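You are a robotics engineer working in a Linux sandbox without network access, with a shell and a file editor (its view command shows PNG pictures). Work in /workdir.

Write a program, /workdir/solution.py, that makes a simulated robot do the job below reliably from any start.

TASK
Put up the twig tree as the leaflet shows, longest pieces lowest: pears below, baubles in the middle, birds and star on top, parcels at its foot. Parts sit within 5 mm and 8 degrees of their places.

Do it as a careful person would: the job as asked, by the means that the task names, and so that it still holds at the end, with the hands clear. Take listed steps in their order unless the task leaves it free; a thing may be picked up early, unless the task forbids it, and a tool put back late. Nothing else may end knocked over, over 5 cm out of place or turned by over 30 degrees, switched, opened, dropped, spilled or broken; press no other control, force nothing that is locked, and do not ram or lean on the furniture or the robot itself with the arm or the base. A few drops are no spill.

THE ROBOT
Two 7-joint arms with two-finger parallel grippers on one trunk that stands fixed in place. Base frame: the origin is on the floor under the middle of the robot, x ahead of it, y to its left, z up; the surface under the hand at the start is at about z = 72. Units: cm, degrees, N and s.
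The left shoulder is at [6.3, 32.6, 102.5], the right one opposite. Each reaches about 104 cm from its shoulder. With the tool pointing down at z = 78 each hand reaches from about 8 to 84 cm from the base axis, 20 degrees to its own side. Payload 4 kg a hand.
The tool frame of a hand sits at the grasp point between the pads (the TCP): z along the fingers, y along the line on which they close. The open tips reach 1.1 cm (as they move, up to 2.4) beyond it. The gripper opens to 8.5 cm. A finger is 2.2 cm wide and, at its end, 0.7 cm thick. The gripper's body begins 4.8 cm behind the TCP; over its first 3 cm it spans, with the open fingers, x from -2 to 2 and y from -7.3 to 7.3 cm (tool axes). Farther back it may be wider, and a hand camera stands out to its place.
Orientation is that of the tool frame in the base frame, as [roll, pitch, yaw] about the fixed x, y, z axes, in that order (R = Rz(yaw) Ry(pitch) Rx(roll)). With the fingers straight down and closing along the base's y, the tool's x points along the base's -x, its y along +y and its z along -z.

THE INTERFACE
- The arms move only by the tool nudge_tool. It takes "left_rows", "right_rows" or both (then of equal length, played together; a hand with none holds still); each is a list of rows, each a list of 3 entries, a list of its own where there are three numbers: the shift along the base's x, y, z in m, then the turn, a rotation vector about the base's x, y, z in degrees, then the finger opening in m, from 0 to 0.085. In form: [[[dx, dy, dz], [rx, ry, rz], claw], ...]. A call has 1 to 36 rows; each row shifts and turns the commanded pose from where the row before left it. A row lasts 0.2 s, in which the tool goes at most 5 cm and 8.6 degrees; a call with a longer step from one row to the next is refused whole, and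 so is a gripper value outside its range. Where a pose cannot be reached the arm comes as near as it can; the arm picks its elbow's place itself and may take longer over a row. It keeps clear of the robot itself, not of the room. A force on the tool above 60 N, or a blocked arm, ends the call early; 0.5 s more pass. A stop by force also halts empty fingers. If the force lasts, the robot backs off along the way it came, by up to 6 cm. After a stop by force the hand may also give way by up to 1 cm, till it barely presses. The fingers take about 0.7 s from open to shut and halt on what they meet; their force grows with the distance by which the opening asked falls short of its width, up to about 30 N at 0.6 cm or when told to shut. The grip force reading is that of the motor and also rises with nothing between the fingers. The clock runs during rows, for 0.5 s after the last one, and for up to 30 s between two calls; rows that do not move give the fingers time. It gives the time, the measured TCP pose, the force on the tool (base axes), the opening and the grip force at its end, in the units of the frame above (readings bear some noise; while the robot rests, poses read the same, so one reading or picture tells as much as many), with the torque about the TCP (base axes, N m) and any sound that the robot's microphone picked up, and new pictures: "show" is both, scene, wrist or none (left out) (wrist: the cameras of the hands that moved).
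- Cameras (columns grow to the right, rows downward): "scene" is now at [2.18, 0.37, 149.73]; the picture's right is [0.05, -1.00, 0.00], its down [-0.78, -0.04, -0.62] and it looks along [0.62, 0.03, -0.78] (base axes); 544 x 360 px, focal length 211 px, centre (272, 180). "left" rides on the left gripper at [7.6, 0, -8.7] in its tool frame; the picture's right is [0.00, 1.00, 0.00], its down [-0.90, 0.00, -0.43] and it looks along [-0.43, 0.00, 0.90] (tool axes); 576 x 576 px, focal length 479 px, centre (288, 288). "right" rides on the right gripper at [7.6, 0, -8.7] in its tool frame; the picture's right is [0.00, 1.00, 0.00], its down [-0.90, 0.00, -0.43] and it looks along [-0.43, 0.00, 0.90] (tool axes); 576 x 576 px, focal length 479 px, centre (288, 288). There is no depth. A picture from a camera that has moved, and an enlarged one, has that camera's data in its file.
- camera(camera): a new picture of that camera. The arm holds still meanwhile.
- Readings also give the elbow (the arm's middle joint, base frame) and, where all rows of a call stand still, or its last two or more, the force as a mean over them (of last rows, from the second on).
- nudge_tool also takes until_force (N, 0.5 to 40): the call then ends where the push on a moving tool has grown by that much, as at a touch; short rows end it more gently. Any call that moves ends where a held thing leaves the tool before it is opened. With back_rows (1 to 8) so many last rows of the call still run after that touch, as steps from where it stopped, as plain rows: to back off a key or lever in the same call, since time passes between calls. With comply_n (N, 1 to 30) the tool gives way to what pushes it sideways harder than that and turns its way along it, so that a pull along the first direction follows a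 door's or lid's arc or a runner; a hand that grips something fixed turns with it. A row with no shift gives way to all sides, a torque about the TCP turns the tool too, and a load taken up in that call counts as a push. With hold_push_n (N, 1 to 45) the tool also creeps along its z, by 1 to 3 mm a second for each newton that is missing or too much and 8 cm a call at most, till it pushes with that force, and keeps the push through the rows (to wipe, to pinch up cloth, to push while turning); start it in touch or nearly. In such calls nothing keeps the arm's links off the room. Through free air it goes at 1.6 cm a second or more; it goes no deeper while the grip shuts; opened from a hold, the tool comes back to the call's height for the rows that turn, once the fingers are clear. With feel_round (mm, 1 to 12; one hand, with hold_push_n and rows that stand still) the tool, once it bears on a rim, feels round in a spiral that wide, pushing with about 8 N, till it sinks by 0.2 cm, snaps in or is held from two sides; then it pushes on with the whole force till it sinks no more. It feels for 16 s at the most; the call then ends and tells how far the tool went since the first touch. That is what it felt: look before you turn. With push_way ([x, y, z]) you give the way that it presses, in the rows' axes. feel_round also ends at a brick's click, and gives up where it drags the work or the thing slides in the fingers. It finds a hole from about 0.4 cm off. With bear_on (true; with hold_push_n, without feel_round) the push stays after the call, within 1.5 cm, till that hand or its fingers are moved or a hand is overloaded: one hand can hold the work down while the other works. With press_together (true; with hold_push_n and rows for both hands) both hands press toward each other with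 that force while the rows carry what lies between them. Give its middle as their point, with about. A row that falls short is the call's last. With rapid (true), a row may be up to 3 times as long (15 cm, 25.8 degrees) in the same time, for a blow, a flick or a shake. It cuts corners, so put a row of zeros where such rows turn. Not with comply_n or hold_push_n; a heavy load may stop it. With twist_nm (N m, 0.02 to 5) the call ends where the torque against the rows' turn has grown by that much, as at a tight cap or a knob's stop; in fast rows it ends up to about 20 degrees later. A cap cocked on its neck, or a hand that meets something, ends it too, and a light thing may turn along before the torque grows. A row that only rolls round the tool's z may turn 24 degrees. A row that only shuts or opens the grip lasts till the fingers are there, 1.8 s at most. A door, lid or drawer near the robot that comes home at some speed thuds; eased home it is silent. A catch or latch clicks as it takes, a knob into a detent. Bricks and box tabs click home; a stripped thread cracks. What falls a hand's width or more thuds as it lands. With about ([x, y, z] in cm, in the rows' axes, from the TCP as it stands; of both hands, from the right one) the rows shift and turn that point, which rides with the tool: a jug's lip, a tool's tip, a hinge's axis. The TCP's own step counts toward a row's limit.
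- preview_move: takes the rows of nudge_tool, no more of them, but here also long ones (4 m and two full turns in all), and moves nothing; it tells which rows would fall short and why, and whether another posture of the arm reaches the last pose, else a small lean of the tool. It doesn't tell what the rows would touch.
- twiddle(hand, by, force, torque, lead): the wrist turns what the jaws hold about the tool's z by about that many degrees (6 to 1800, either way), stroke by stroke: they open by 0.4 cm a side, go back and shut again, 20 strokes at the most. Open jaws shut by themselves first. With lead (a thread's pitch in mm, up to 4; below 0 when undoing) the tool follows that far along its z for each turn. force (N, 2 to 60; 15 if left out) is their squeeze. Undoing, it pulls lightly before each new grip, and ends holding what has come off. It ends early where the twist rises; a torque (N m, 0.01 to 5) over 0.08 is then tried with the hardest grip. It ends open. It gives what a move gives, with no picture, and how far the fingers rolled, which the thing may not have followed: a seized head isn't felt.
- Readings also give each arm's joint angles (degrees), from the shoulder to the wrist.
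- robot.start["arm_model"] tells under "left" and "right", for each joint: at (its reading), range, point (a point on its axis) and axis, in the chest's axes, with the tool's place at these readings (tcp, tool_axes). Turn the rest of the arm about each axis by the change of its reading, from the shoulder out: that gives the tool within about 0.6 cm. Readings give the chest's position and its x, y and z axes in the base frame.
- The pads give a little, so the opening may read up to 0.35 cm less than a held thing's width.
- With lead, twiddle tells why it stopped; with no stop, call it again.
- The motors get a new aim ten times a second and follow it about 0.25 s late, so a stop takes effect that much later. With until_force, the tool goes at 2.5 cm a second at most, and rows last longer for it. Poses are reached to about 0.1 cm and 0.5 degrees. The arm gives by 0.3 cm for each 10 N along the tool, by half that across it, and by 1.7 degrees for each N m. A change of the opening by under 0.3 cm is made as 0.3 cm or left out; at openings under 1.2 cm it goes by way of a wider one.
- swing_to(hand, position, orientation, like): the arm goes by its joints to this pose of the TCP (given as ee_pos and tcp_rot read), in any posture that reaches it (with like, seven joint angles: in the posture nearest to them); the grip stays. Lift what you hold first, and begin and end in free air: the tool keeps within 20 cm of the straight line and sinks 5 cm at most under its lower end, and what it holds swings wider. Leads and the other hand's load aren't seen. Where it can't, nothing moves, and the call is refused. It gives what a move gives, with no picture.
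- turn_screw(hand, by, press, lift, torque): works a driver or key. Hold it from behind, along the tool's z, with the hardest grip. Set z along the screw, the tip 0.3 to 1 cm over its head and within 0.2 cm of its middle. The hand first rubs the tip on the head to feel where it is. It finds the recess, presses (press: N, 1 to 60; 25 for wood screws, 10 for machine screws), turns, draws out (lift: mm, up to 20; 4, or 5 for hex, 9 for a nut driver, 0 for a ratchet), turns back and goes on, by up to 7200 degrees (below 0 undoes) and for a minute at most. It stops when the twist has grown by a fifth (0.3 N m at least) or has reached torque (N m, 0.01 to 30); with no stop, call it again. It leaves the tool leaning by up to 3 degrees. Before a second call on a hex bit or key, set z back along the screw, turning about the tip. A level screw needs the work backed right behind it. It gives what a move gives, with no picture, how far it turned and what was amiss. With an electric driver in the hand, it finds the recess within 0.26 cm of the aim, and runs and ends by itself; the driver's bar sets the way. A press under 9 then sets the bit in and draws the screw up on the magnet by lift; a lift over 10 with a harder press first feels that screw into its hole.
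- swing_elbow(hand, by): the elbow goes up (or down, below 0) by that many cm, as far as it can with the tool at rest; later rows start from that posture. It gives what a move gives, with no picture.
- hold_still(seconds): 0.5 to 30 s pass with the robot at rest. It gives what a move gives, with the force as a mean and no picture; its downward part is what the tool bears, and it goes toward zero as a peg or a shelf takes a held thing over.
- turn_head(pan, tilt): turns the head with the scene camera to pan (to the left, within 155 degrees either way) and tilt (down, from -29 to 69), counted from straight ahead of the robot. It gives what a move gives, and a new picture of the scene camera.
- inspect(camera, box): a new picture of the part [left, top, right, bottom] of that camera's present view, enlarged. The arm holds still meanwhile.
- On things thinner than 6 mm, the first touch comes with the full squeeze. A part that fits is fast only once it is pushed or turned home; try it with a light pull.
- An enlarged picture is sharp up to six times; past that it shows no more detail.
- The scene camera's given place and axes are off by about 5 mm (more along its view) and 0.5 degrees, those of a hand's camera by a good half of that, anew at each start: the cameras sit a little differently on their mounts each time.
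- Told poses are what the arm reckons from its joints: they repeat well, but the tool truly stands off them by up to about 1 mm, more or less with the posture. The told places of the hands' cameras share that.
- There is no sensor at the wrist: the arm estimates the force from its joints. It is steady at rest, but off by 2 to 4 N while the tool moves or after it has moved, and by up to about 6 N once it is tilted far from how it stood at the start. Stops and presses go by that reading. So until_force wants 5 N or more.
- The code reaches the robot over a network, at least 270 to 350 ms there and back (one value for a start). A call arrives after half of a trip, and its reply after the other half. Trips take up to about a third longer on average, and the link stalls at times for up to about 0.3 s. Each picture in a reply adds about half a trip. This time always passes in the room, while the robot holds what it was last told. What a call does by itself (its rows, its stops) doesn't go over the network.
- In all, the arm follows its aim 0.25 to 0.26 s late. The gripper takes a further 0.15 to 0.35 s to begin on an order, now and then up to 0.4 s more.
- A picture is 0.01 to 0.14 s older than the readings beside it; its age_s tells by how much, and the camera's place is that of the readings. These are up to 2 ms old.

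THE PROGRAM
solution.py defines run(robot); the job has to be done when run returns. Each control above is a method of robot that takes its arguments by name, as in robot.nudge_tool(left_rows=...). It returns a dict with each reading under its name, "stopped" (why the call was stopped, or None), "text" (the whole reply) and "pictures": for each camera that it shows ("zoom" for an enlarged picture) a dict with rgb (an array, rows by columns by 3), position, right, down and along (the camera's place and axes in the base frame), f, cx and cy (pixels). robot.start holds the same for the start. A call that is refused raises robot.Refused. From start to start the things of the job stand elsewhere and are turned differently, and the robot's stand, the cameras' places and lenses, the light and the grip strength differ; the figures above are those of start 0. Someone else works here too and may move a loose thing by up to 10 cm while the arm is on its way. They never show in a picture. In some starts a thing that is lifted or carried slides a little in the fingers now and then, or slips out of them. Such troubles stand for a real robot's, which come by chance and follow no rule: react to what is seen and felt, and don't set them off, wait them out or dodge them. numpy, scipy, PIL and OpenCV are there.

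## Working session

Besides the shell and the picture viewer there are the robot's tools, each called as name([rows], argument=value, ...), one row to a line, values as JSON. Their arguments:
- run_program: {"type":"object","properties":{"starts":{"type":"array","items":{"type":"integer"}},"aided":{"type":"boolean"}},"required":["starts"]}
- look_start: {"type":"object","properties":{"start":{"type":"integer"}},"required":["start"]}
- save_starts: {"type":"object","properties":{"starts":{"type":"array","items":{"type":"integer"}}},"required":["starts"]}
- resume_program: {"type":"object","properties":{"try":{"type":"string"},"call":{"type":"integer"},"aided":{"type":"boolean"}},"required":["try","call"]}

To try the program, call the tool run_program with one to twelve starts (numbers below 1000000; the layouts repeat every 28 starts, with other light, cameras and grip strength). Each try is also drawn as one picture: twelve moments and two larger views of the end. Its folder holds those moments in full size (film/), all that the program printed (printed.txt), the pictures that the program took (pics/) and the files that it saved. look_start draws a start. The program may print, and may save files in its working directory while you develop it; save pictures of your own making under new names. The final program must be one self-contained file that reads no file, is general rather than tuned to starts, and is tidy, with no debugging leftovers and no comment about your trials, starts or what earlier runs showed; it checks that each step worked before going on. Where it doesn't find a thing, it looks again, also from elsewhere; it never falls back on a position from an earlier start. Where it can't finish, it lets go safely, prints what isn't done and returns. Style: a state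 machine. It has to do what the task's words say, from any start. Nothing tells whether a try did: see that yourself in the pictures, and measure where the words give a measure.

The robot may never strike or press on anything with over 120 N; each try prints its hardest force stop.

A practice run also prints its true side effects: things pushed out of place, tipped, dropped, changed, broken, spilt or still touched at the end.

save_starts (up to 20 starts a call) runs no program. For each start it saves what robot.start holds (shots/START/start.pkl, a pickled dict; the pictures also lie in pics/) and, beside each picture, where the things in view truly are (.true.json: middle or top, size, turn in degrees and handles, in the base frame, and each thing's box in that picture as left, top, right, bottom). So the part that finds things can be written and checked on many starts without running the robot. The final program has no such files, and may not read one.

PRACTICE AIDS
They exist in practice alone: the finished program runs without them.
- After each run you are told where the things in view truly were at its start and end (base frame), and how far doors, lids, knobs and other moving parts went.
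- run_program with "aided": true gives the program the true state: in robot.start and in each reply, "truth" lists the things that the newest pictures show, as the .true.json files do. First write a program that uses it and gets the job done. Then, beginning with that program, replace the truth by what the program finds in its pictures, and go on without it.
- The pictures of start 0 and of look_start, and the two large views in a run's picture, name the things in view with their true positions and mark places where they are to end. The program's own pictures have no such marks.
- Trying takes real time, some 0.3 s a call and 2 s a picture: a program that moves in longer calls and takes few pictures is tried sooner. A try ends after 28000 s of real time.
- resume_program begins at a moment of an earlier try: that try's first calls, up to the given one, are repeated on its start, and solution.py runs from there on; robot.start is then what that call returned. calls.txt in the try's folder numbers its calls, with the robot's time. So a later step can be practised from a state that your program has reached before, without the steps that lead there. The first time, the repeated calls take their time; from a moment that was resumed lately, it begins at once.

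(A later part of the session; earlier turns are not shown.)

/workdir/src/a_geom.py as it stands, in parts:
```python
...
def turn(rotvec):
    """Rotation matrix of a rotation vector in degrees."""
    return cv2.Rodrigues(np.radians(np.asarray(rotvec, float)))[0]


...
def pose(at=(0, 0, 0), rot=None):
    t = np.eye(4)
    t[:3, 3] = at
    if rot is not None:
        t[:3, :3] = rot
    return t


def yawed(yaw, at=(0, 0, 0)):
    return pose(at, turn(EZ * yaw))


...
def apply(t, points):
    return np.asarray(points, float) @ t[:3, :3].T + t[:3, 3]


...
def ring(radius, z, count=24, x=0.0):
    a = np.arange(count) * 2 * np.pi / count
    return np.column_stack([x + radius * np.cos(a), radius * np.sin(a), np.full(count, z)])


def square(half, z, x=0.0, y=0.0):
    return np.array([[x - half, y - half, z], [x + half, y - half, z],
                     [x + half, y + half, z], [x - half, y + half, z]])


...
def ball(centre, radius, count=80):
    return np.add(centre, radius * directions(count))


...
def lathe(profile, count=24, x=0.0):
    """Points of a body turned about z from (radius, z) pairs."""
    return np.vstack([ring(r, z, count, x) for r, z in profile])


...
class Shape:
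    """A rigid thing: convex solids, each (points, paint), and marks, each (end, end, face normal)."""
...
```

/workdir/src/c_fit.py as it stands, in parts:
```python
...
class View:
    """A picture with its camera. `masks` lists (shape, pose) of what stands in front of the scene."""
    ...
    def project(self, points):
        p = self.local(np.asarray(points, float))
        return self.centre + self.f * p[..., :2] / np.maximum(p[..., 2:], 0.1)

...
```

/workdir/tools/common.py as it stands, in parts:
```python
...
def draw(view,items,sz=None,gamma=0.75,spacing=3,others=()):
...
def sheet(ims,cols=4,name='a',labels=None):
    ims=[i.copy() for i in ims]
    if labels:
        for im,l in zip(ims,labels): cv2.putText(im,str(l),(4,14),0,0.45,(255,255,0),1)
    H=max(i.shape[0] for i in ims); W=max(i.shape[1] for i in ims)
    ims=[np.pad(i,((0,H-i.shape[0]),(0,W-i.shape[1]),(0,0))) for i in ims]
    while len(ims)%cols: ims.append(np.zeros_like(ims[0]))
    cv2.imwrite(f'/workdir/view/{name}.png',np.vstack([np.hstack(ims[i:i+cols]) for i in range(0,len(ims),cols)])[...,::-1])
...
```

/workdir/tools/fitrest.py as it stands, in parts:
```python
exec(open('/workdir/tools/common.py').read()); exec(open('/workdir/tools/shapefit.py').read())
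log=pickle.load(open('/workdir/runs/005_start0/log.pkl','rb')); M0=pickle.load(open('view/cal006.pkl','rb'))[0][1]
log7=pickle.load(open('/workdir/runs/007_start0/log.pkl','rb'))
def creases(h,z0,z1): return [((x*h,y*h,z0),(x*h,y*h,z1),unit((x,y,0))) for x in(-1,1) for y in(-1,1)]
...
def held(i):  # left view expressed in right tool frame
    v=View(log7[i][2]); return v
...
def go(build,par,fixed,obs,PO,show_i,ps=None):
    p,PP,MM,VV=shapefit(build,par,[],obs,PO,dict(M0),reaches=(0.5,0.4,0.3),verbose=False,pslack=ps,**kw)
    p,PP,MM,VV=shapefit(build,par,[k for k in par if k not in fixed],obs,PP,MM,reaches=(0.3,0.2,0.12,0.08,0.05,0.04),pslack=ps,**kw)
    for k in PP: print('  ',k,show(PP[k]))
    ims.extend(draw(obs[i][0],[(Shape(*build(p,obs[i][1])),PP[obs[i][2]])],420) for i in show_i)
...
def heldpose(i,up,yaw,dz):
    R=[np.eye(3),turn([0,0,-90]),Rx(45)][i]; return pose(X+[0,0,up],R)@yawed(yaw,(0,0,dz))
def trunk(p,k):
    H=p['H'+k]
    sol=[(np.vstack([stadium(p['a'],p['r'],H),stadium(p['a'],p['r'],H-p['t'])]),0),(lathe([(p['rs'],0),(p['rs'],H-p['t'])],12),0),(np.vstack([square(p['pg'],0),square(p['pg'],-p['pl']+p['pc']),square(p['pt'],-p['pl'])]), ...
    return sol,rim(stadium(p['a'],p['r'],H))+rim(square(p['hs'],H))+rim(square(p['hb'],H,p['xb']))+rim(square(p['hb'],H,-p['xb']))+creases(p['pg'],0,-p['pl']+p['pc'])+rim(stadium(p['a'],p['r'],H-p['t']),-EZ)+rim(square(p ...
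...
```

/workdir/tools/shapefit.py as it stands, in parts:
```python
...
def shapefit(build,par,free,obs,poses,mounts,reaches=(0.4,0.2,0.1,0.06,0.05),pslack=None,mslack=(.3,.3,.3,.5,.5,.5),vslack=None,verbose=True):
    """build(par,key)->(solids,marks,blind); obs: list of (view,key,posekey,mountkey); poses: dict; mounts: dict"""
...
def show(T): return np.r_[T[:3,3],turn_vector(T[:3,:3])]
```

View /workdir/view/a.png

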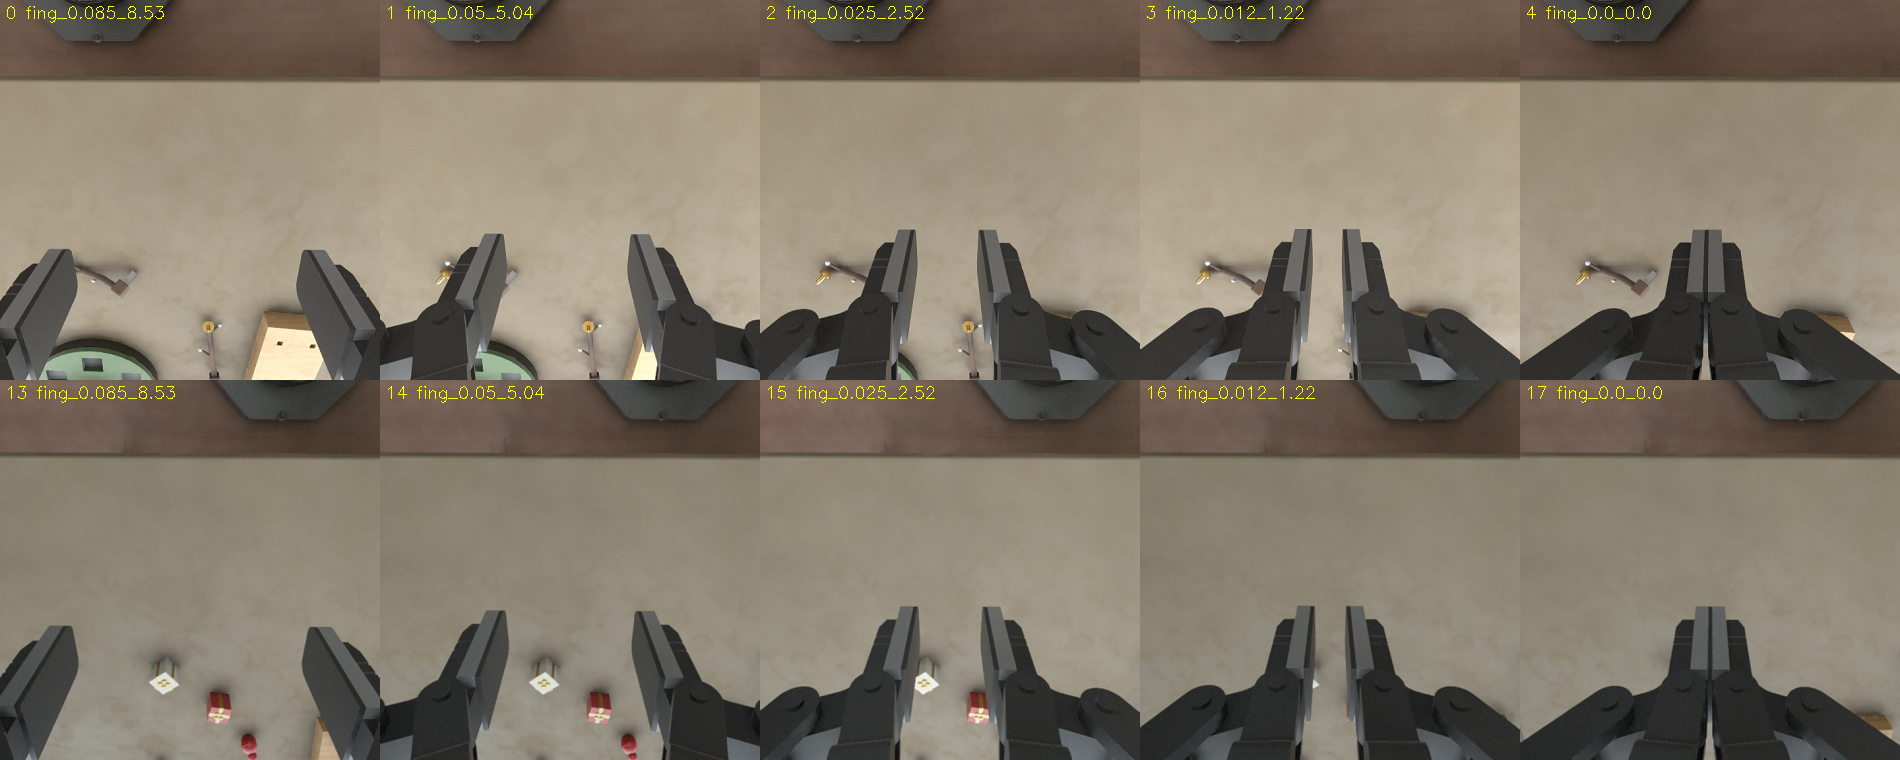

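```bash
cd /workdir; cat > tools/gripgrid.py <<'E'
exec(open('/workdir/tools/common.py').read())
log=pickle.load(open('runs/007_start0/log.pkl','rb')); M0=pickle.load(open('view/cal006.pkl','rb'))[0][1]
DOWN=np.diag([-1.,1,-1]); X=np.array([42,-12,90.])
ims=[]
for i,yaw,ax in((13,0,0),(14,-90,1),(16,-90,1)):
    v=View(log[i][2],M0['left']); T=pose(X,turn(EZ*yaw)@DOWN)
    # orthographic resample on the tool's middle plane
    k=28; u,w=np.meshgrid(np.arange(-11*k,12*k)/k,np.arange(-22*k,4*k)/k)
    P=np.zeros(u.shape+(3,)); P[...,ax]=u; P[...,2]=w
    im=cv2.remap(v.rgb,v.project(apply(T,P)).astype(np.float32),None,cv2.INTER_CUBIC); im=(255*(im/255.)**0.55).astype(np.uint8)
    for a in range(-10,12,2): im[::3,(a+11)*k]=(255,255,0); cv2.putText(im,str(a),((a+11)*k,12),0,0.4,(255,0,0),1)
    for a in range(-20,4,2): im[(a+22)*k,::3]=(255,255,0); cv2.putText(im,str(a),(0,(a+22)*k),0,0.4,(255,0,0),1)
    ims.append(im); print(apply(inv(T),v.eye))
sheet(ims,3)
E
python3 tools/gripgrid.py
```

```text
[ -0.084  33.721 -10.639]
[ 33.721   0.084 -10.629]
[ 33.721   0.084 -10.629]
```

View /workdir/view/a.png

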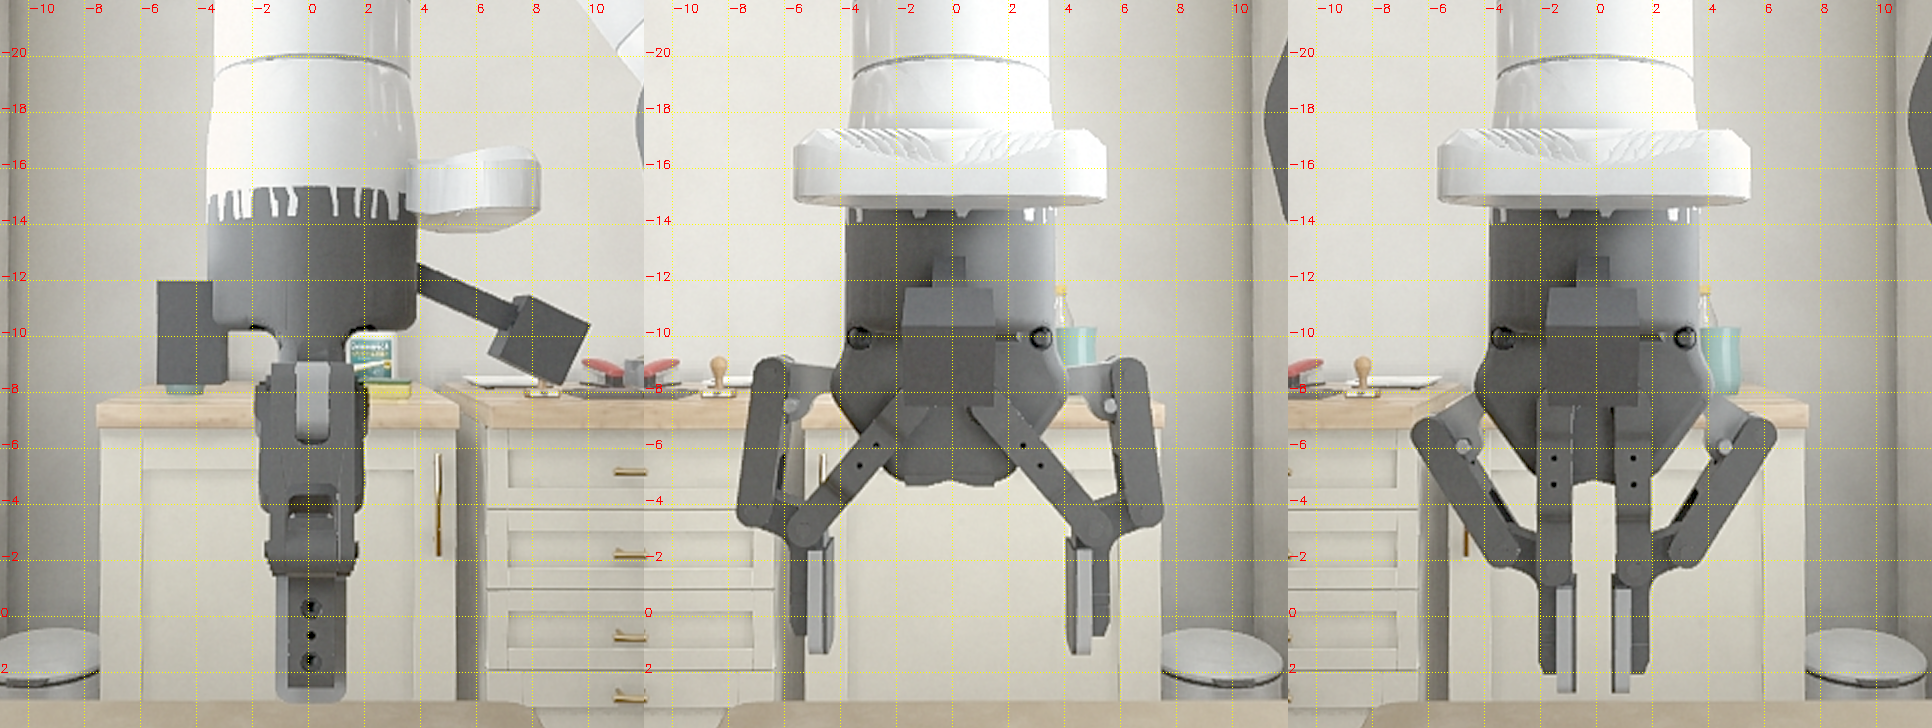

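```bash
cd /workdir; cat > tools/fitfing.py <<'E'
exec(open('/workdir/tools/common.py').read()); exec(open('/workdir/tools/shapefit.py').read())
cal=pickle.load(open('view/cal006.pkl','rb'))
def build(p,k):
    w=k/2+p['dw']; t=p['t%d'%round(k)]; sol=[]; m=[]
    for s in(-1,1):
        a=np.radians([0,30,60,90]); prof=[(p['px'],-3.75)]+list(zip(p['px']-p['pc']*(1-np.cos(a)),-p['pc']*(1-np.sin(a))))
        sol.append((np.array([[e*x,s*(w+y),t+z] for x,z in prof for e in(-1,1) for y in(0,p['pt'])]),0))
        sol.append((np.array([[e*p['bx'],s*(w+y),t+z] for y,z in((.5,-3.75),(p['bt'],-3.75),(p['bt'],-p['be']-p['bc']),(p['bt']-p['bc2'],-p['be']),(.5,-p['be'])) for e in(-1,1)]),1))
        sol.append((np.array([[e*1.9,s*(w+y),t+z] for y,z in((-.1,-3.3),(3.2,-3.3),(3.2,-6),(-.1,-6)) for e in(-1,1)]),2))
    return sol,m,(2,5)
par=dict(dw=0,t9=1.1,t5=2.05,t3=2.35,t1=2.42,t0=2.4,px=1.1,pc=.35,pt=.68,bx=.75,bt=1.25,be=.65,bc=.3,bc2=.2)
if __name__=='__main__':
    obs=[];PO={};M={}
    for s in(0,2,12,24):
        for i,e in enumerate(pickle.load(open(f'runs/006_start{s}/log.pkl','rb'))):
            if e[0].startswith('fing'):
                w=float(e[0].split('_')[2]); v=View(e[2]); v.told=inv(pose(*e[3]))@v.told
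                if w>0.5: obs.append((v,w,'t',(s,e[1]))); M[s,e[1]]=cal[s][1][e[1]]
    print([show(o[0].told) for o in obs[::8]], show(obs[0][0].told), obs[0][0].told)
    ps={'t':(1e-4,)*6}
    p,PP,MM,VV=shapefit(build,par,[k for k in par if k!='t0'],obs,{'t':np.eye(4)},M,pslack=ps,mslack=(.03,.03,.03,.05,.05,.05),reaches=(.3,.2,.1,.05,.04))
    for k in MM: print(k,show(M[k]),show(inv(M[k])@MM[k]))
    sheet([draw(obs[i][0],[(Shape(*build(p,obs[i][1])),np.eye(4))])[300:] for i in (0,1,2,12,13,15)],3)
    p2,PP,M2,VV=shapefit(build,p,[],obs,{'t':np.eye(4)},{k:np.eye(4) for k in M},pslack=ps,mslack=(.3,.3,.5,1,1,1),reaches=(.6,.4,.3,.2,.1,.05,.04))
    for k in MM: print(k,show(inv(M[k])@M2[k]))
E
python3 tools/fitfing.py
```

```text
[array([  7.69 ,  -0.05 ,  -8.573, -20.108, -19.942,  88.289]), array([  7.58 ,  -0.002,  -8.62 , -19.982, -20.053,  88.469]), array([  7.635,  -0.057,  -8.597, -20.009, -20.056,  88.502]), array([  7.665,   0.003,  -8.587, -20.066, -19.88 ,  88.422])] [  7.69   -0.05   -8.573 -20.108 -19.942  88.289] [[ 0.002 -0.902 -0.431  7.69 ]
 [ 1.     0.001  0.002 -0.05 ]
 [-0.001 -0.431  0.902 -8.573]
 [ 0.     0.     0.     1.   ]]
med|res| mm [0.02, 0.03, 0.04, 0.03, 0.03, 0.04, 0.03, 0.04, 0.02, 0.07, 0.05, 0.06, 0.04, 0.09, 0.04, 0.03, 0.04, 0.02, 0.05, 0.05, 0.03, 0.04, 0.02, 0.06, 0.1, 0.11, 0.09, 0.1, 0.04, 0.11, 0.05, 0.03]
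dw=0.008, t9=1.154, t5=2.170, t3=2.461, t1=2.507, px=1.100, pc=0.502, pt=0.659, bx=0.686, bt=1.351, be=0.643, bc=0.490, bc2=0.202
(0, 'left') [ 0.153 -0.214  0.099  0.068 -0.214 -0.06 ] [ 0.027  0.009 -0.042 -0.037 -0.003 -0.054]
(0, 'right') [ 0.189 -0.112  0.387  0.082 -0.495 -0.063] [-0.084 -0.133 -0.048  0.075 -0.009 -0.071]
(2, 'left') [-0.179  0.089  0.596 -0.472  0.171 -0.319] [ 0.048 -0.065 -0.04   0.046  0.01   0.129]
(2, 'right') [ 0.18  -0.002 -0.201 -0.026 -0.02   0.322] [-0.088  0.027  0.031  0.012 -0.061 -0.149]
(12, 'left') [-0.06  -0.163  0.62  -0.064 -0.027  0.45 ] [ 0.058 -0.023 -0.013  0.038  0.021 -0.073]
(12, 'right') [-0.142 -0.147  0.037 -0.125  0.279  0.06 ] [-0.058 -0.06   0.055  0.057 -0.039  0.094]
(24, 'left') [-0.062 -0.123 -0.148 -0.027 -0.407  0.539] [-0.08   0.035 -0.024 -0.03  -0.055 -0.175]
(24, 'right') [ 0.116 -0.088  0.462  0.183 -0.22  -0.117] [ 0.029 -0.054 -0.05   0.063 -0.004 -0.075]
med|res| mm [0.02, 0.03, 0.03, 0.02, 0.02, 0.03, 0.03, 0.03, 0.02, 0.06, 0.06, 0.06, 0.02, 0.08, 0.04, 0.02, 0.03, 0.02, 0.06, 0.05, 0.02, 0.04, 0.02, 0.07, 0.02, 0.09, 0.06, 0.09, 0.03, 0.08, 0.06, 0.04]

(0, 'left') [ 0.031 -0.045 -0.023 -0.302 -0.03  -0.071]
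(0, 'right') [-0.16  -0.104 -0.061  0.224  0.302 -0.188]
(2, 'left') [ 0.124 -0.021 -0.058  0.272 -0.304  0.269]
(2, 'right') [-0.147  0.089  0.009  0.311  0.153 -0.311]
(12, 'left') [ 0.054  0.046 -0.04   0.399  0.026 -0.109]
(12, 'right') [-0.026 -0.033  0.048  0.198 -0.163  0.166]
(24, 'left') [-0.192  0.132 -0.041  0.348  0.309 -0.674]
(24, 'right') [ 0.029  0.059 -0.097  0.642 -0.017 -0.117]
```

View /workdir/view/a.png

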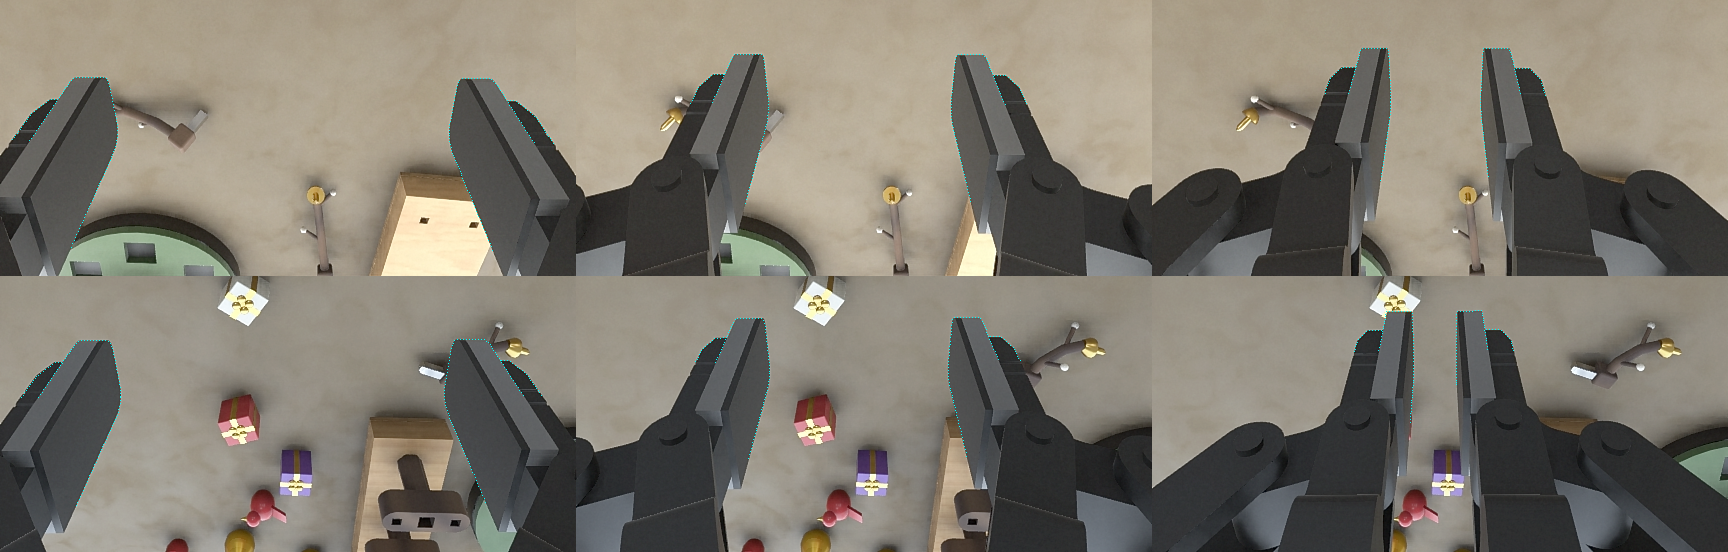

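```bash
cd /workdir; cat > /tmp/t.py <<'E'
exec(open('/workdir/tools/common.py').read()); exec(open('/workdir/tools/shapefit.py').read())
for s in (0,2,12):
  for h in('left','right'):
    A=np.array([show(inv(pose(*e[3]))@View(e[2]).told) for e in pickle.load(open(f'runs/006_start{s}/log.pkl','rb')) if e[1]==h]); print(s,h,A.mean(0),A.std(0))
e=pickle.load(open(f'runs/006_start0/log.pkl','rb'))[7]; print({k:v for k,v in e[2].items() if k!='rgb'},e[3][0])
r=least_squares(lambda x:[x[0]-x[1]+np.sqrt(x[1]**2-(w/2-x[2])**2)-t for w,t in((8.53,1.154),(5.04,2.17),(2.52,2.461),(1.22,2.507))],[2.5,5.7,.5]); print(r.x,r.fun)
l8=pickle.load(open('runs/008_start0/log.pkl','rb')); l5=pickle.load(open('runs/005_start0/log.pkl','rb'))
print([(i,e[0]) for i,e in enumerate(l5)][36:])
sheet([draw(View(e[2]),[],470) for e in (l8[0],l8[2],l8[3],l8[4],l5[37],l5[38],l8[5],l8[6])],4)
E
python3 /tmp/t.py; cat exp/e4.py | head -30
```

```text
0 left [  7.672  -0.055  -8.584 -20.047 -19.928  88.335] [0.044 0.05  0.033 0.099 0.067 0.065]
0 right [  7.529  -0.063  -8.676 -20.037 -19.96   88.348] [0.034 0.041 0.033 0.072 0.083 0.071]
2 left [  7.591   0.011  -8.597 -19.947 -20.096  88.448] [0.025 0.022 0.03  0.127 0.13  0.07 ]
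2 right [  7.634   0.089  -8.669 -19.969 -20.001  88.466] [0.068 0.022 0.015 0.098 0.114 0.068]
12 left [  7.62   -0.056  -8.586 -19.994 -20.027  88.492] [0.041 0.026 0.023 0.138 0.091 0.046]
12 right [  7.544   0.036  -8.666 -19.993 -19.992  88.444] [0.03  0.049 0.021 0.119 0.071 0.043]
{'position': array([57.95, 23.04, 96.36]), 'right': array([ 0.818,  0.576, -0.003]), 'down': array([ 0.473, -0.668,  0.574]), 'along': array([ 0.328, -0.471, -0.819]), 'f': 759.5, 'cx': 298.3, 'cy': 363.4, 'age_s': 0.03} [63.14 15.77 89.16]
[2.504 5.657 0.597] [ 0.    -0.002  0.005 -0.003]
[(36, 'parcel_230_55'), (37, 'star_180_55'), (38, 'star_230_55')]
def run(robot):
    b=Bot(robot); out=open('out.txt','w'); seen={}
    def P(*a): print(*a,file=out,flush=True)
    home={h:np.array([35,-35*SIDE[h],105.]) for h in SIDE}
    for h in SIDE: b.swing(h,home[h],DOWN,like=ik(h,home[h],DOWN,30))
    X=np.array([42,-12,98.])
    p,R=view_pose(X,26,90,-15,off=0); b.swing('left',p,R,like=ik('left',p,R,30))
    # star
    t=np.array([80.7,-4.1,79.5]); R=Rz(4)@rv([0,-30,0])@DOWN; R=rv([0,0,4])@rv([0,-32,0])@DOWN
    b.grip('right',0.05); p=t-2.0*R[:,2]+[0,0,-0.3]
    b.go('right',p-10*R[:,2]+[0,0,3],R); b.snap('right','star_pre'); b.go('right',p,R,step=1.5); r=b.grip('right',0.0); P('star',r['right_width']); b.snap('right','star_held')
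    b.go('right',p+[0,0,3],R,step=0.5); b.go('right',p+[-12,0,14],R)
    for i,yw in enumerate((0,-90,-45)):
        RR=Rz(yw)@R; b.go('right',X+[0,0,4]-2*RR[:,2],RR); b.zoom('left',X,6.5,f'star_{i}')
    # leaflet
    b.go('right',[40,-35,100],DOWN); b.swing('left',home['left'],DOWN,like=ik('left',home['left'],DOWN,30))
    for Q in ([90.5,-5,77.5],[91,4,77.5]):
        p,R=view_pose(Q,26,180,22,off=15); b.go('left',p,R); b.zoom('left',Q,5.5,'leaf')
    b.go('left',home['left'],DOWN)
    # base
    p=np.array([64.8,12.7,77.2+0.2]); b.go('left',p+[0,0,10],DOWN); b.go('left',p,DOWN,step=2); r=b.grip('left',0.0); P('base',r['left_width'],robot.hold_still(seconds=1)['left_wrist_force'])
    b.go('left',p+[0,0,6],DOWN,step=1); P('lifted',robot.hold_still(seconds=1)['left_wrist_force'])
    q=np.array([36,3,77.45]); b.go('left',q+[0,0,6],Rz(50)@DOWN,step=2.5); b.go('left',q,step=1); b.grip('left',0.085); b.go('left',q+[0,0,20]); b.snap('left','base')
    b.go('left',home['left'],DOWN)
    b.go('right',p*0+[50,-20,100],DOWN); b.go('right',[75,-10,95],rv([0,-32,0])@DOWN); b.go('right',t-2.0*(rv([0,0,4])@rv([0,-32,0])@DOWN)[:,2]+[0,0,3],rv([0,0,4])@rv([0,-32,0])@DOWN); b.go('right',b.cmd['right'][0]-[0,0,3.2],step=0.5); b.grip('right',0.05); b.go('right',[60,-20,100]); b.snap('right','x'); b.go('right',home['right'],DOWN)
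    # hand to hand
    for h in SIDE: b.grip(h,0.02)
    for ang in (45,60,80):
        Rl=rv([-ang,0,0])@Rz(90)@DOWN; Rr=rv([ang,0,0])@DOWN; C=np.array([45,0,100.])
        for h,RR in(('left',Rl),('right',Rr)): b.swing(h,C-12*RR[:,2],RR,like=ik(h,C-12*RR[:,2],RR,30))
```

View /workdir/view/a.png

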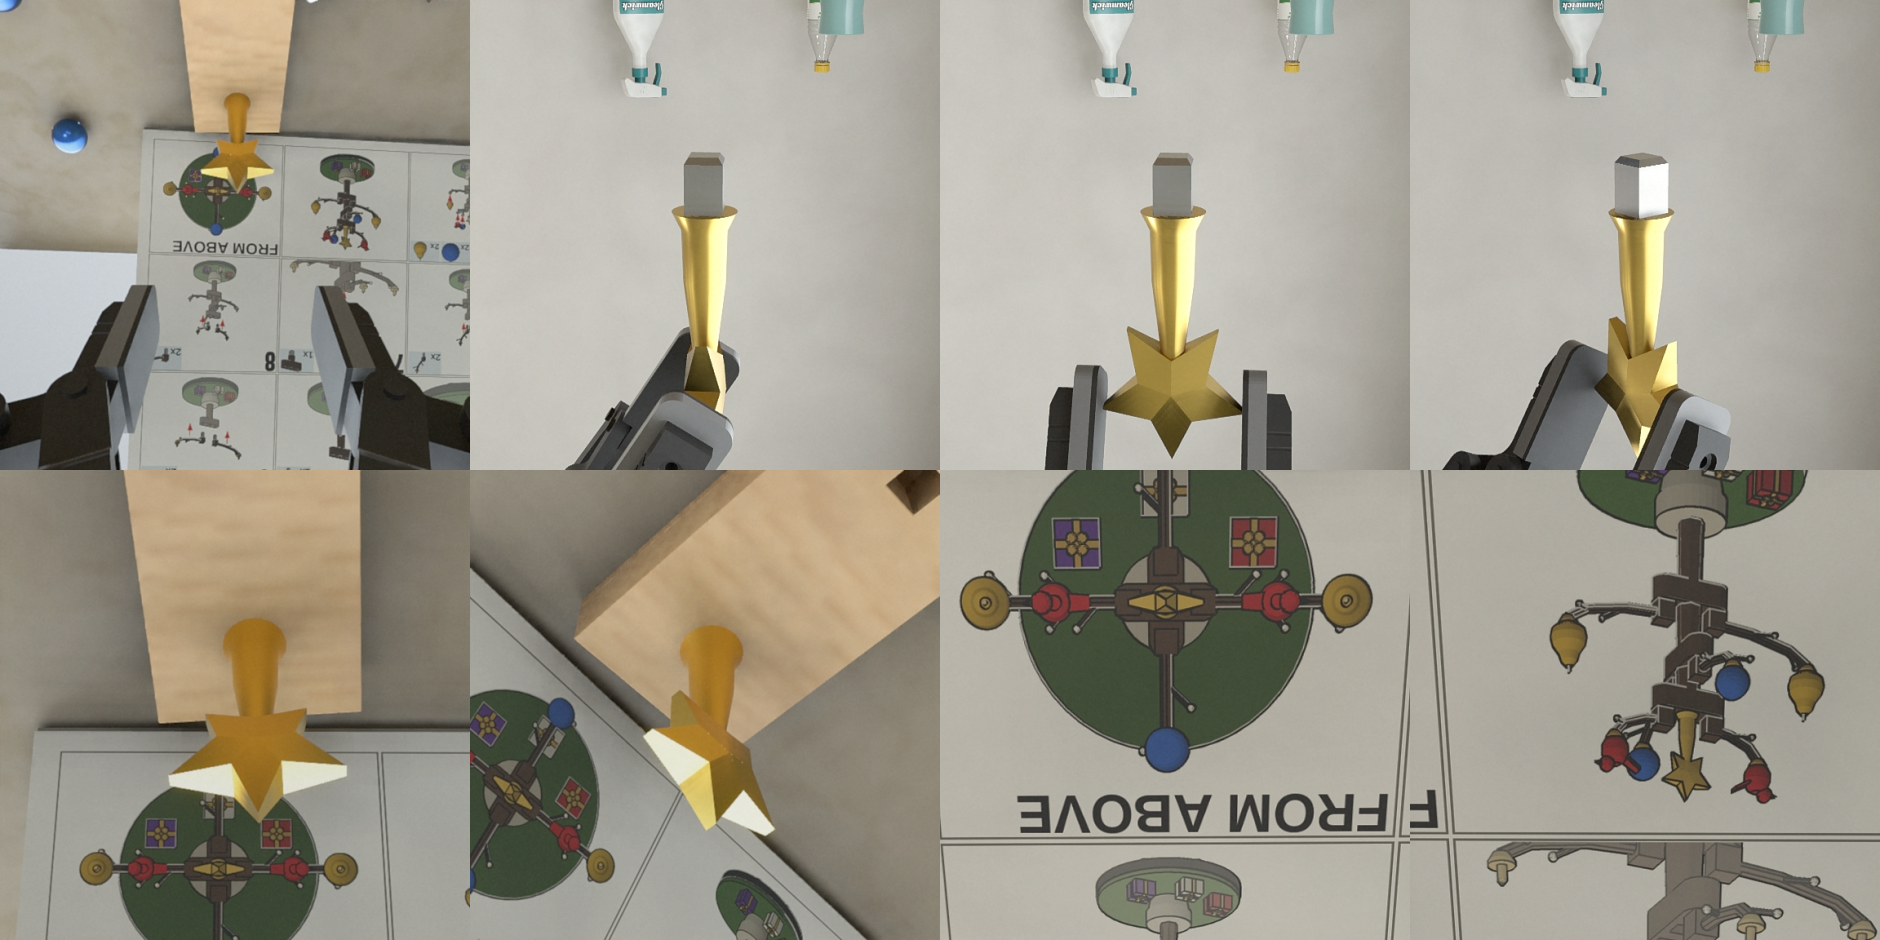

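```bash
cd /workdir; cat > tools/fitstar.py <<'E'
exec(open('/workdir/tools/fitrest.py').read().split("def trunk(p,k)")[0])
l8=pickle.load(open('runs/008_start0/log.pkl','rb'))
def star(p,k):
    sol=[(np.vstack([square(.5,0),square(.5,-1.35),square(.39,-1.6)]),1),(lathe([(p['r0'],0),(p['r1'],p['z1'])],16),0),(lathe([(p['r1'],p['z1']),(p['r2'],p['z2']),(p['r3'],4.2)],16),0)]
    for a in range(5):
        pts=[]
        for da,r,t in((0,0,p['tc']),(-36,p['ri'],p['ti']),(36,p['ri'],p['ti']),(0,p['R'],p['tt'])):
            b=np.radians(72*a+da); pts+=[(r*np.sin(b),s*t,p['zc']+r*np.cos(b)) for s in(-1,1)]
        sol.append((np.array(pts),0))
    return sol,creases(.5,0,-1.35),()
par=dict(r0=.9,r1=.65,z1=.5,r2=.6,z2=1.8,r3=.35,tc=.55,ri=.95,ti=.35,R=2.2,tt=.15,zc=5.2)
T0=yawed(94,(80.7,-4.1,74.2)); PO={'t':T0}
obs=[(View(log[i][2]),0,'t','right') for i in(37,38)]
for i,yw in enumerate((0,-90,-45)):
    PO[f'h{i}']=pose(X+[0,0,4.3],turn(EZ*yw))@yawed(94,(0,0,-5.3)); obs.append((View(l8[2+i][2]),0,f'h{i}','left'))
pad=lambda s:box((-1.1,s*2.09,-2),(1.1,s*3.4,2.3))
for i,yw in enumerate((0,-90,-45)):
    RR=turn(EZ*yw)@turn(EZ*4)@turn(EY*-32)@np.diag([-1.,1,-1]); obs[2+i][0].masks=[(Shape([(box((-1.2,2.05,-3),(1.2,3.4,2.4)),0),(box((-1.2,-3.4,-3),(1.2,-2.05,2.4)),0)]),pose(X+[0,0,4]-2*RR[:,2],RR))]
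go(star,par,(),obs,PO,(1,2,3,4))
def bird(p,k):
    pr=[(p[f'r{i}'],z) for i,z in enumerate((0,.45,.9,1.3,1.7,p['zt']))]
    return [(lathe(pr),0),(ball((p['hx'],0,p['hz']),p['hr']),0),(rod(np.array([p['hx']+.5,0,p['hz']]),np.array([p['bx'],0,p['bz']]),p['br'],.02,6),1),(np.array([[x,y*w,z+d] for x,z,w in((-.8,p['tz0'],p['tw0']),(p['tx'],p['tz1'],p['tw'])) for y in(-1,1) for d in(-p['tt'],p['tt'])]),0)],rim(ring(p['r0'],0),-EZ),()
par=dict(r0=.78,r1=1.0,r2=1.07,r3=1.03,r4=.85,r5=.45,zt=2.1,hx=.71,hz=2.19,hr=.6,bx=1.8,bz=2.19,br=.2,tw=.45,tw0=.4,tx=-1.95,tz0=1.35,tz1=2.3,tt=.13)
obs=[(View(log[i][2]),0,'t','right') for i in (26,27,28,29)]+[(held(26+i),0,f'h{i}','left') for i in (1,2)]
PO={'t':yawed(26,(60.5,-17.3,72))}; PO.update({f'h{i}':heldpose(i,0,0,72-74.9) for i in (1,2)})
go(bird,par,(),obs,PO,(1,2,4,5),ps={'t':(1,1,.05,.2,.2,5),'h1':(1,1,1,2,2,2),'h2':(1,1,1,2,2,2)})
sheet(ims,4)
E
python3 tools/fitstar.py; python3 - <<'E'
import json,glob
S=set()
for f in glob.glob('/workdir/shots/*/pics/*.true.json'):
    for t in json.load(open(f))['things']: S.add((t['name'],tuple(t['size'])))
for s in sorted(S): print(s)
E
```

```text
med|res| mm [0.03, 0.03, 0.03, 0.02, 0.02]
r0=0.880, r1=0.624, z1=0.501, r2=0.578, z2=1.977?, r3=0.305, tc=0.594, ri=0.976, ti=0.496, R=2.163, tt=0.148, zc=5.103
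   t [80.613 -4.149 74.705 -0.055  0.09  93.941]
   h0 [ 41.975 -11.501  96.751   1.07   -1.289  93.847]
   h1 [ 41.936 -11.647  96.79    0.504  -0.424   3.779]
   h2 [ 41.874 -11.654  96.804   0.467  -0.311  48.924]
med|res| mm [0.02, 0.05, 0.04, 0.05, 0.07, 0.03]
r0=0.762, r1=1.015, r2=1.064, r3=1.031, r4=0.862, r5=0.408?, zt=2.071?, hx=0.713, hz=2.199, hr=0.605, bx=1.757, bz=2.216, br=0.206, tw=0.406, tw0=0.500, tx=-1.999, tz0=1.465, tz1=2.245, tt=0.152
   t [ 60.72  -17.271  71.994  -0.093  -0.068  25.712]
   h1 [ 41.989 -13.389  95.205   0.718  -1.967 -89.551]
   h2 [ 42.065 -10.077  95.745  44.785   0.375   0.53 ]
('long branch', (9.3, 3.2, 6.2))
('long trunk piece', (5.9, 2.0, 8.0))
('medium branch', (7.4, 3.2, 6.2))
('medium trunk piece', (5.9, 2.0, 6.6))
('short branch', (5.5, 3.2, 6.2))
('short trunk piece', (5.9, 2.0, 5.2))
('tiny parcel', (2.4, 2.4, 2.4))
('tree base', (16.4, 16.4, 5.2))
('tree bauble', (2.6, 2.6, 2.3))
('tree bird', (3.8, 2.1, 2.8))
('tree pear', (2.8, 2.8, 3.8))
```

View /workdir/view/a.png

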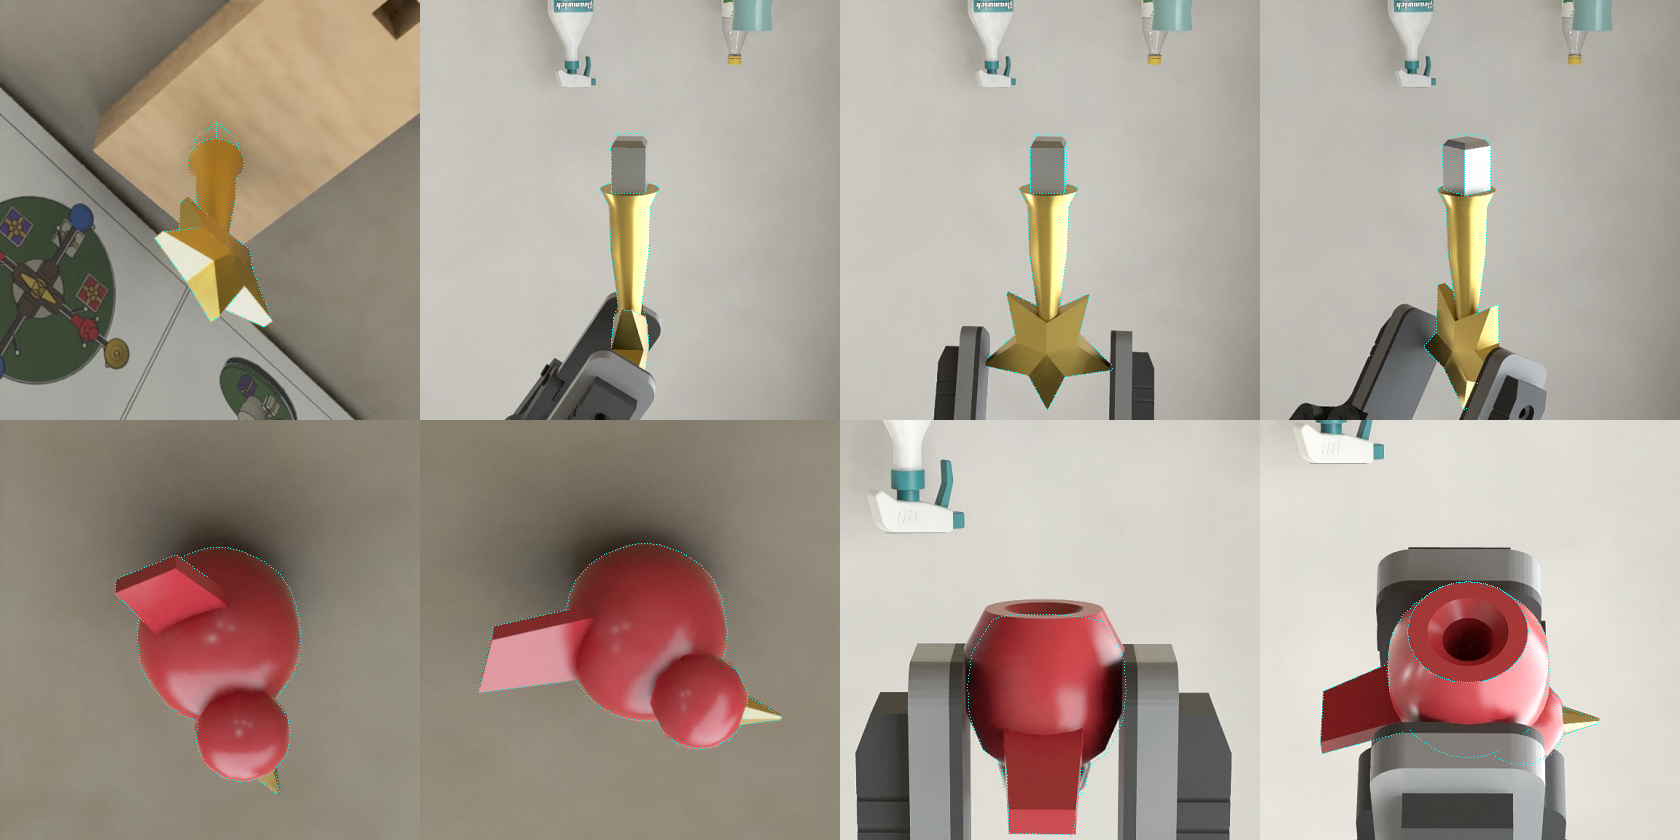

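```bash
cd /workdir; python3 - <<'E'
import pickle
s=pickle.load(open('shots/3/start.pkl','rb'))
print([k for k in s]); m=s['arm_model']['right']
for k,v in m.items(): print(k,v)
print(s['text'][:1200])
E
ls runs/007_start0 runs/007_start0/pics | head -30; head -c 1500 runs/007_start0/calls.txt; cat tools/dls.py | head -40
```

```text
['stopped', 'text', 'clock', 'left_ee_pos', 'left_tcp_rot', 'left_wrist_force', 'left_torque', 'left_width', 'left_grasp_force', 'left_joint angles', 'left_elbow', 'right_ee_pos', 'right_tcp_rot', 'right_wrist_force', 'right_torque', 'right_width', 'right_grasp_force', 'right_joint angles', 'right_elbow', 'chest position', 'chest axes', 'head pan, tilt', 'pictures', 'arm_model']
at [0.78, 35.19, 36.79, 75.59, -20.81, 75.87, -144.04]
range [[-175.0, 175.0], [-126.0, 126.0], [-175.0, 175.0], [2.0, 145.0], [-175.0, 175.0], [-117.0, 117.0], [-175.0, 175.0]]
point [[6.0, -33.0, -12.84], [6.01, -33.54, 0.0], [18.14, -34.01, 17.19], [30.57, -33.33, 34.17], [47.24, -44.68, 28.87], [55.57, -50.7, 26.29], [55.58, -50.7, 9.54]]
axis [[0.0, 0.0, 1.0], [-0.0137, 0.9999, 0.0], [-0.5763, -0.0079, -0.8172], [0.4784, 0.8075, -0.3451], [-0.7852, 0.5693, 0.2436], [0.5869, 0.8097, -0.0007], [0.0, 0.0009, 1.0]]
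slides [False, False, False, False, False, False, False]
tcp [55.58, -50.71, -4.66]
tool_axes [[-1.0, -0.0005, 0.0], [-0.0005, 1.0, -0.0009], [0.0, -0.0009, -1.0]]
clock: 0.0
left_ee_pos: [45.64, 6.15, 101.08]
left_tcp_rot: [-179.9, 0.1, -179.9]
left_wrist_force: [0.0, 0.0, 0.0]
left_torque: [0.0, 0.0, 0.0]
left_width: 8.52
left_grasp_force: 0.1
left_joint angles: [19.7, 26.6, -22.5, 80.7, 10.2, 74.6, 137.2]
left_elbow: [23.81, 27.28, 140.21]
right_ee_pos: [55.56, -50.71, 97.81]
right_tcp_rot: [-180.0, 0.0, -180.0]
right_wrist_force: [0.0, 0.0, 0.0]
right_torque: [0.0, 0.0, 0.0]
right_width: 8.52
right_grasp_force: 0.1
right_joint angles: [0.8, 35.2, 36.8, 75.6, -20.8, 75.9, -144.0]
right_elbow: [30.61, -33.32, 136.6]
chest position: [0.01, 0.01, 102.48]
chest axes: [[1.0, 0.0, 0.0], [0.0, 1.0, 0.0], [0.0, 0.0, 1.0]]
head pan, tilt: [-4.4, 52.6]
runs/007_start0:
calls.txt
film
film.png
log.pkl
out.txt
pics
printed.txt
solution.py

runs/007_start0/pics:
000_left.json
000_left.png
000_right.json
000_right.png
000_scene.json
000_scene.png
006_left.json
006_left.png
008_left.json
008_left.png
012_zoom.json
012_zoom.png
014_zoom.json
014_zoom.png
017_zoom.json
017_zoom.png
019_zoom.json
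019_zoom.png
021_zoom.json
1 10.6 s swing_to
2 14.2 s swing_to
3 16.0 s nudge_tool
4 16.3 s camera
5 18.7 s nudge_tool
6 19.0 s camera
7 21.2 s nudge_tool
8 23.6 s nudge_tool
9 23.9 s inspect
10 25.8 s nudge_tool
11 26.1 s inspect
12 29.3 s nudge_tool
13 29.6 s inspect
14 31.4 s nudge_tool
15 31.7 s inspect
16 33.5 s nudge_tool
17 33.8 s inspect
18 38.8 s swing_to
19 40.6 s nudge_tool
20 41.0 s camera
21 43.5 s nudge_tool
22 43.9 s camera
23 45.9 s nudge_tool
24 49.4 s nudge_tool
25 49.7 s inspect
26 52.2 s nudge_tool
27 52.5 s inspect
28 55.9 s nudge_tool
29 56.2 s inspect
30 58.8 s nudge_tool
31 59.1 s inspect
32 65.4 s swing_to
33 77.4 s swing_to
34 79.8 s nudge_tool
35 81.8 s nudge_tool
36 82.1 s camera
37 85.5 s nudge_tool
38 86.7 s nudge_tool
39 87.0 s camera
40 89.2 s nudge_tool
41 89.5 s camera
42 91.5 s nudge_tool
43 91.8 s camera
44 93.6 s nudge_tool
45 96.8 s swing_to
46 98.4 s nudge_tool
47 100.2 s nudge_tool
48 102.3 s nudge_tool
49 103.9 s nudge_tool
50 104.2 s camera
51 106.4 s nudge_tool
52 107.8 s nudge_tool
53 111.0 s nudge_tool
54 111.3 s inspect
55 114.7 s nudge_tool
56 115.0 s inspect
57 118.6 s nudge_tool
58 118.9 s inspect
59 122.3 s nudge_tool
60 125.1 s nudge_tool
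61 126.5 s nudge_tool
62 128.7 s nudge_tool
63 130.6 s nudge_tool
64 132.5 s nudge_tool
65 134.5 s nudge_tool
66 136.6 s nudge_tool
67 136.9 s camera
68 139.1 s nudge_tool
69 140.5 s nudge_tool
70 143.7 s nudge_tool
71 144.0 s inspect
72 147.4 s nudge_tool
73 147.7 s inspect
74 151.4 s nudge_tool
75 151.7 s inspect
76exec(open('/workdir/exp/lib0.py').read())
np.set_printoptions(precision=1,suppress=True,linewidth=150)
d=pickle.load(open(f'shots/24/start.pkl','rb')); Q=pickle.load(open('runs/006_start24/Q.pkl','rb'))
def psi_of(h,q,a):
    p,R,P,A=a.fk(np.radians(q)); S=np.array([6,-33*SIDE[h],102.5]); u=unit(P[5]-S); up=unit(np.array([0,0,1])-u[2]*u); out=np.cross(u,up)*SIDE[h]; E=P[3]-S
    return round(np.degrees(np.arctan2(E@out,E@up)),1)
h='right'; a=Arm(d['arm_model'][h],np.array(d['chest position'])); Q=[e for e in Q if e[1]==h]
for e0,e1 in zip(Q,Q[1:]):
    q=np.radians(e0[4]); p0,R0,_,_=a.fk(q); p1,R1=e1[2]; w=Rot.from_matrix(R1@R0.T).as_rotvec()
    for t in np.linspace(0,1,60):
        for it in range(2):
            p,R,P,A=a.fk(q); J=np.vstack([np.cross(A,p-P).T,A.T])
            err=np.r_[p0+t*(p1-p0)-p,Rot.from_matrix(Rot.from_rotvec(w*t).as_matrix()@R0@R.T).as_rotvec()]
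            q=q+np.linalg.pinv(J)@err
    print(e1[0],np.degrees(q),np.array(e1[4]),'psi from',psi_of(h,e0[4],a),'sim',psi_of(h,np.degrees(q),a),'real',psi_of(h,e1[4],a),'err',(e1[2][0]-e1[3][0]).round(2).tolist())
```

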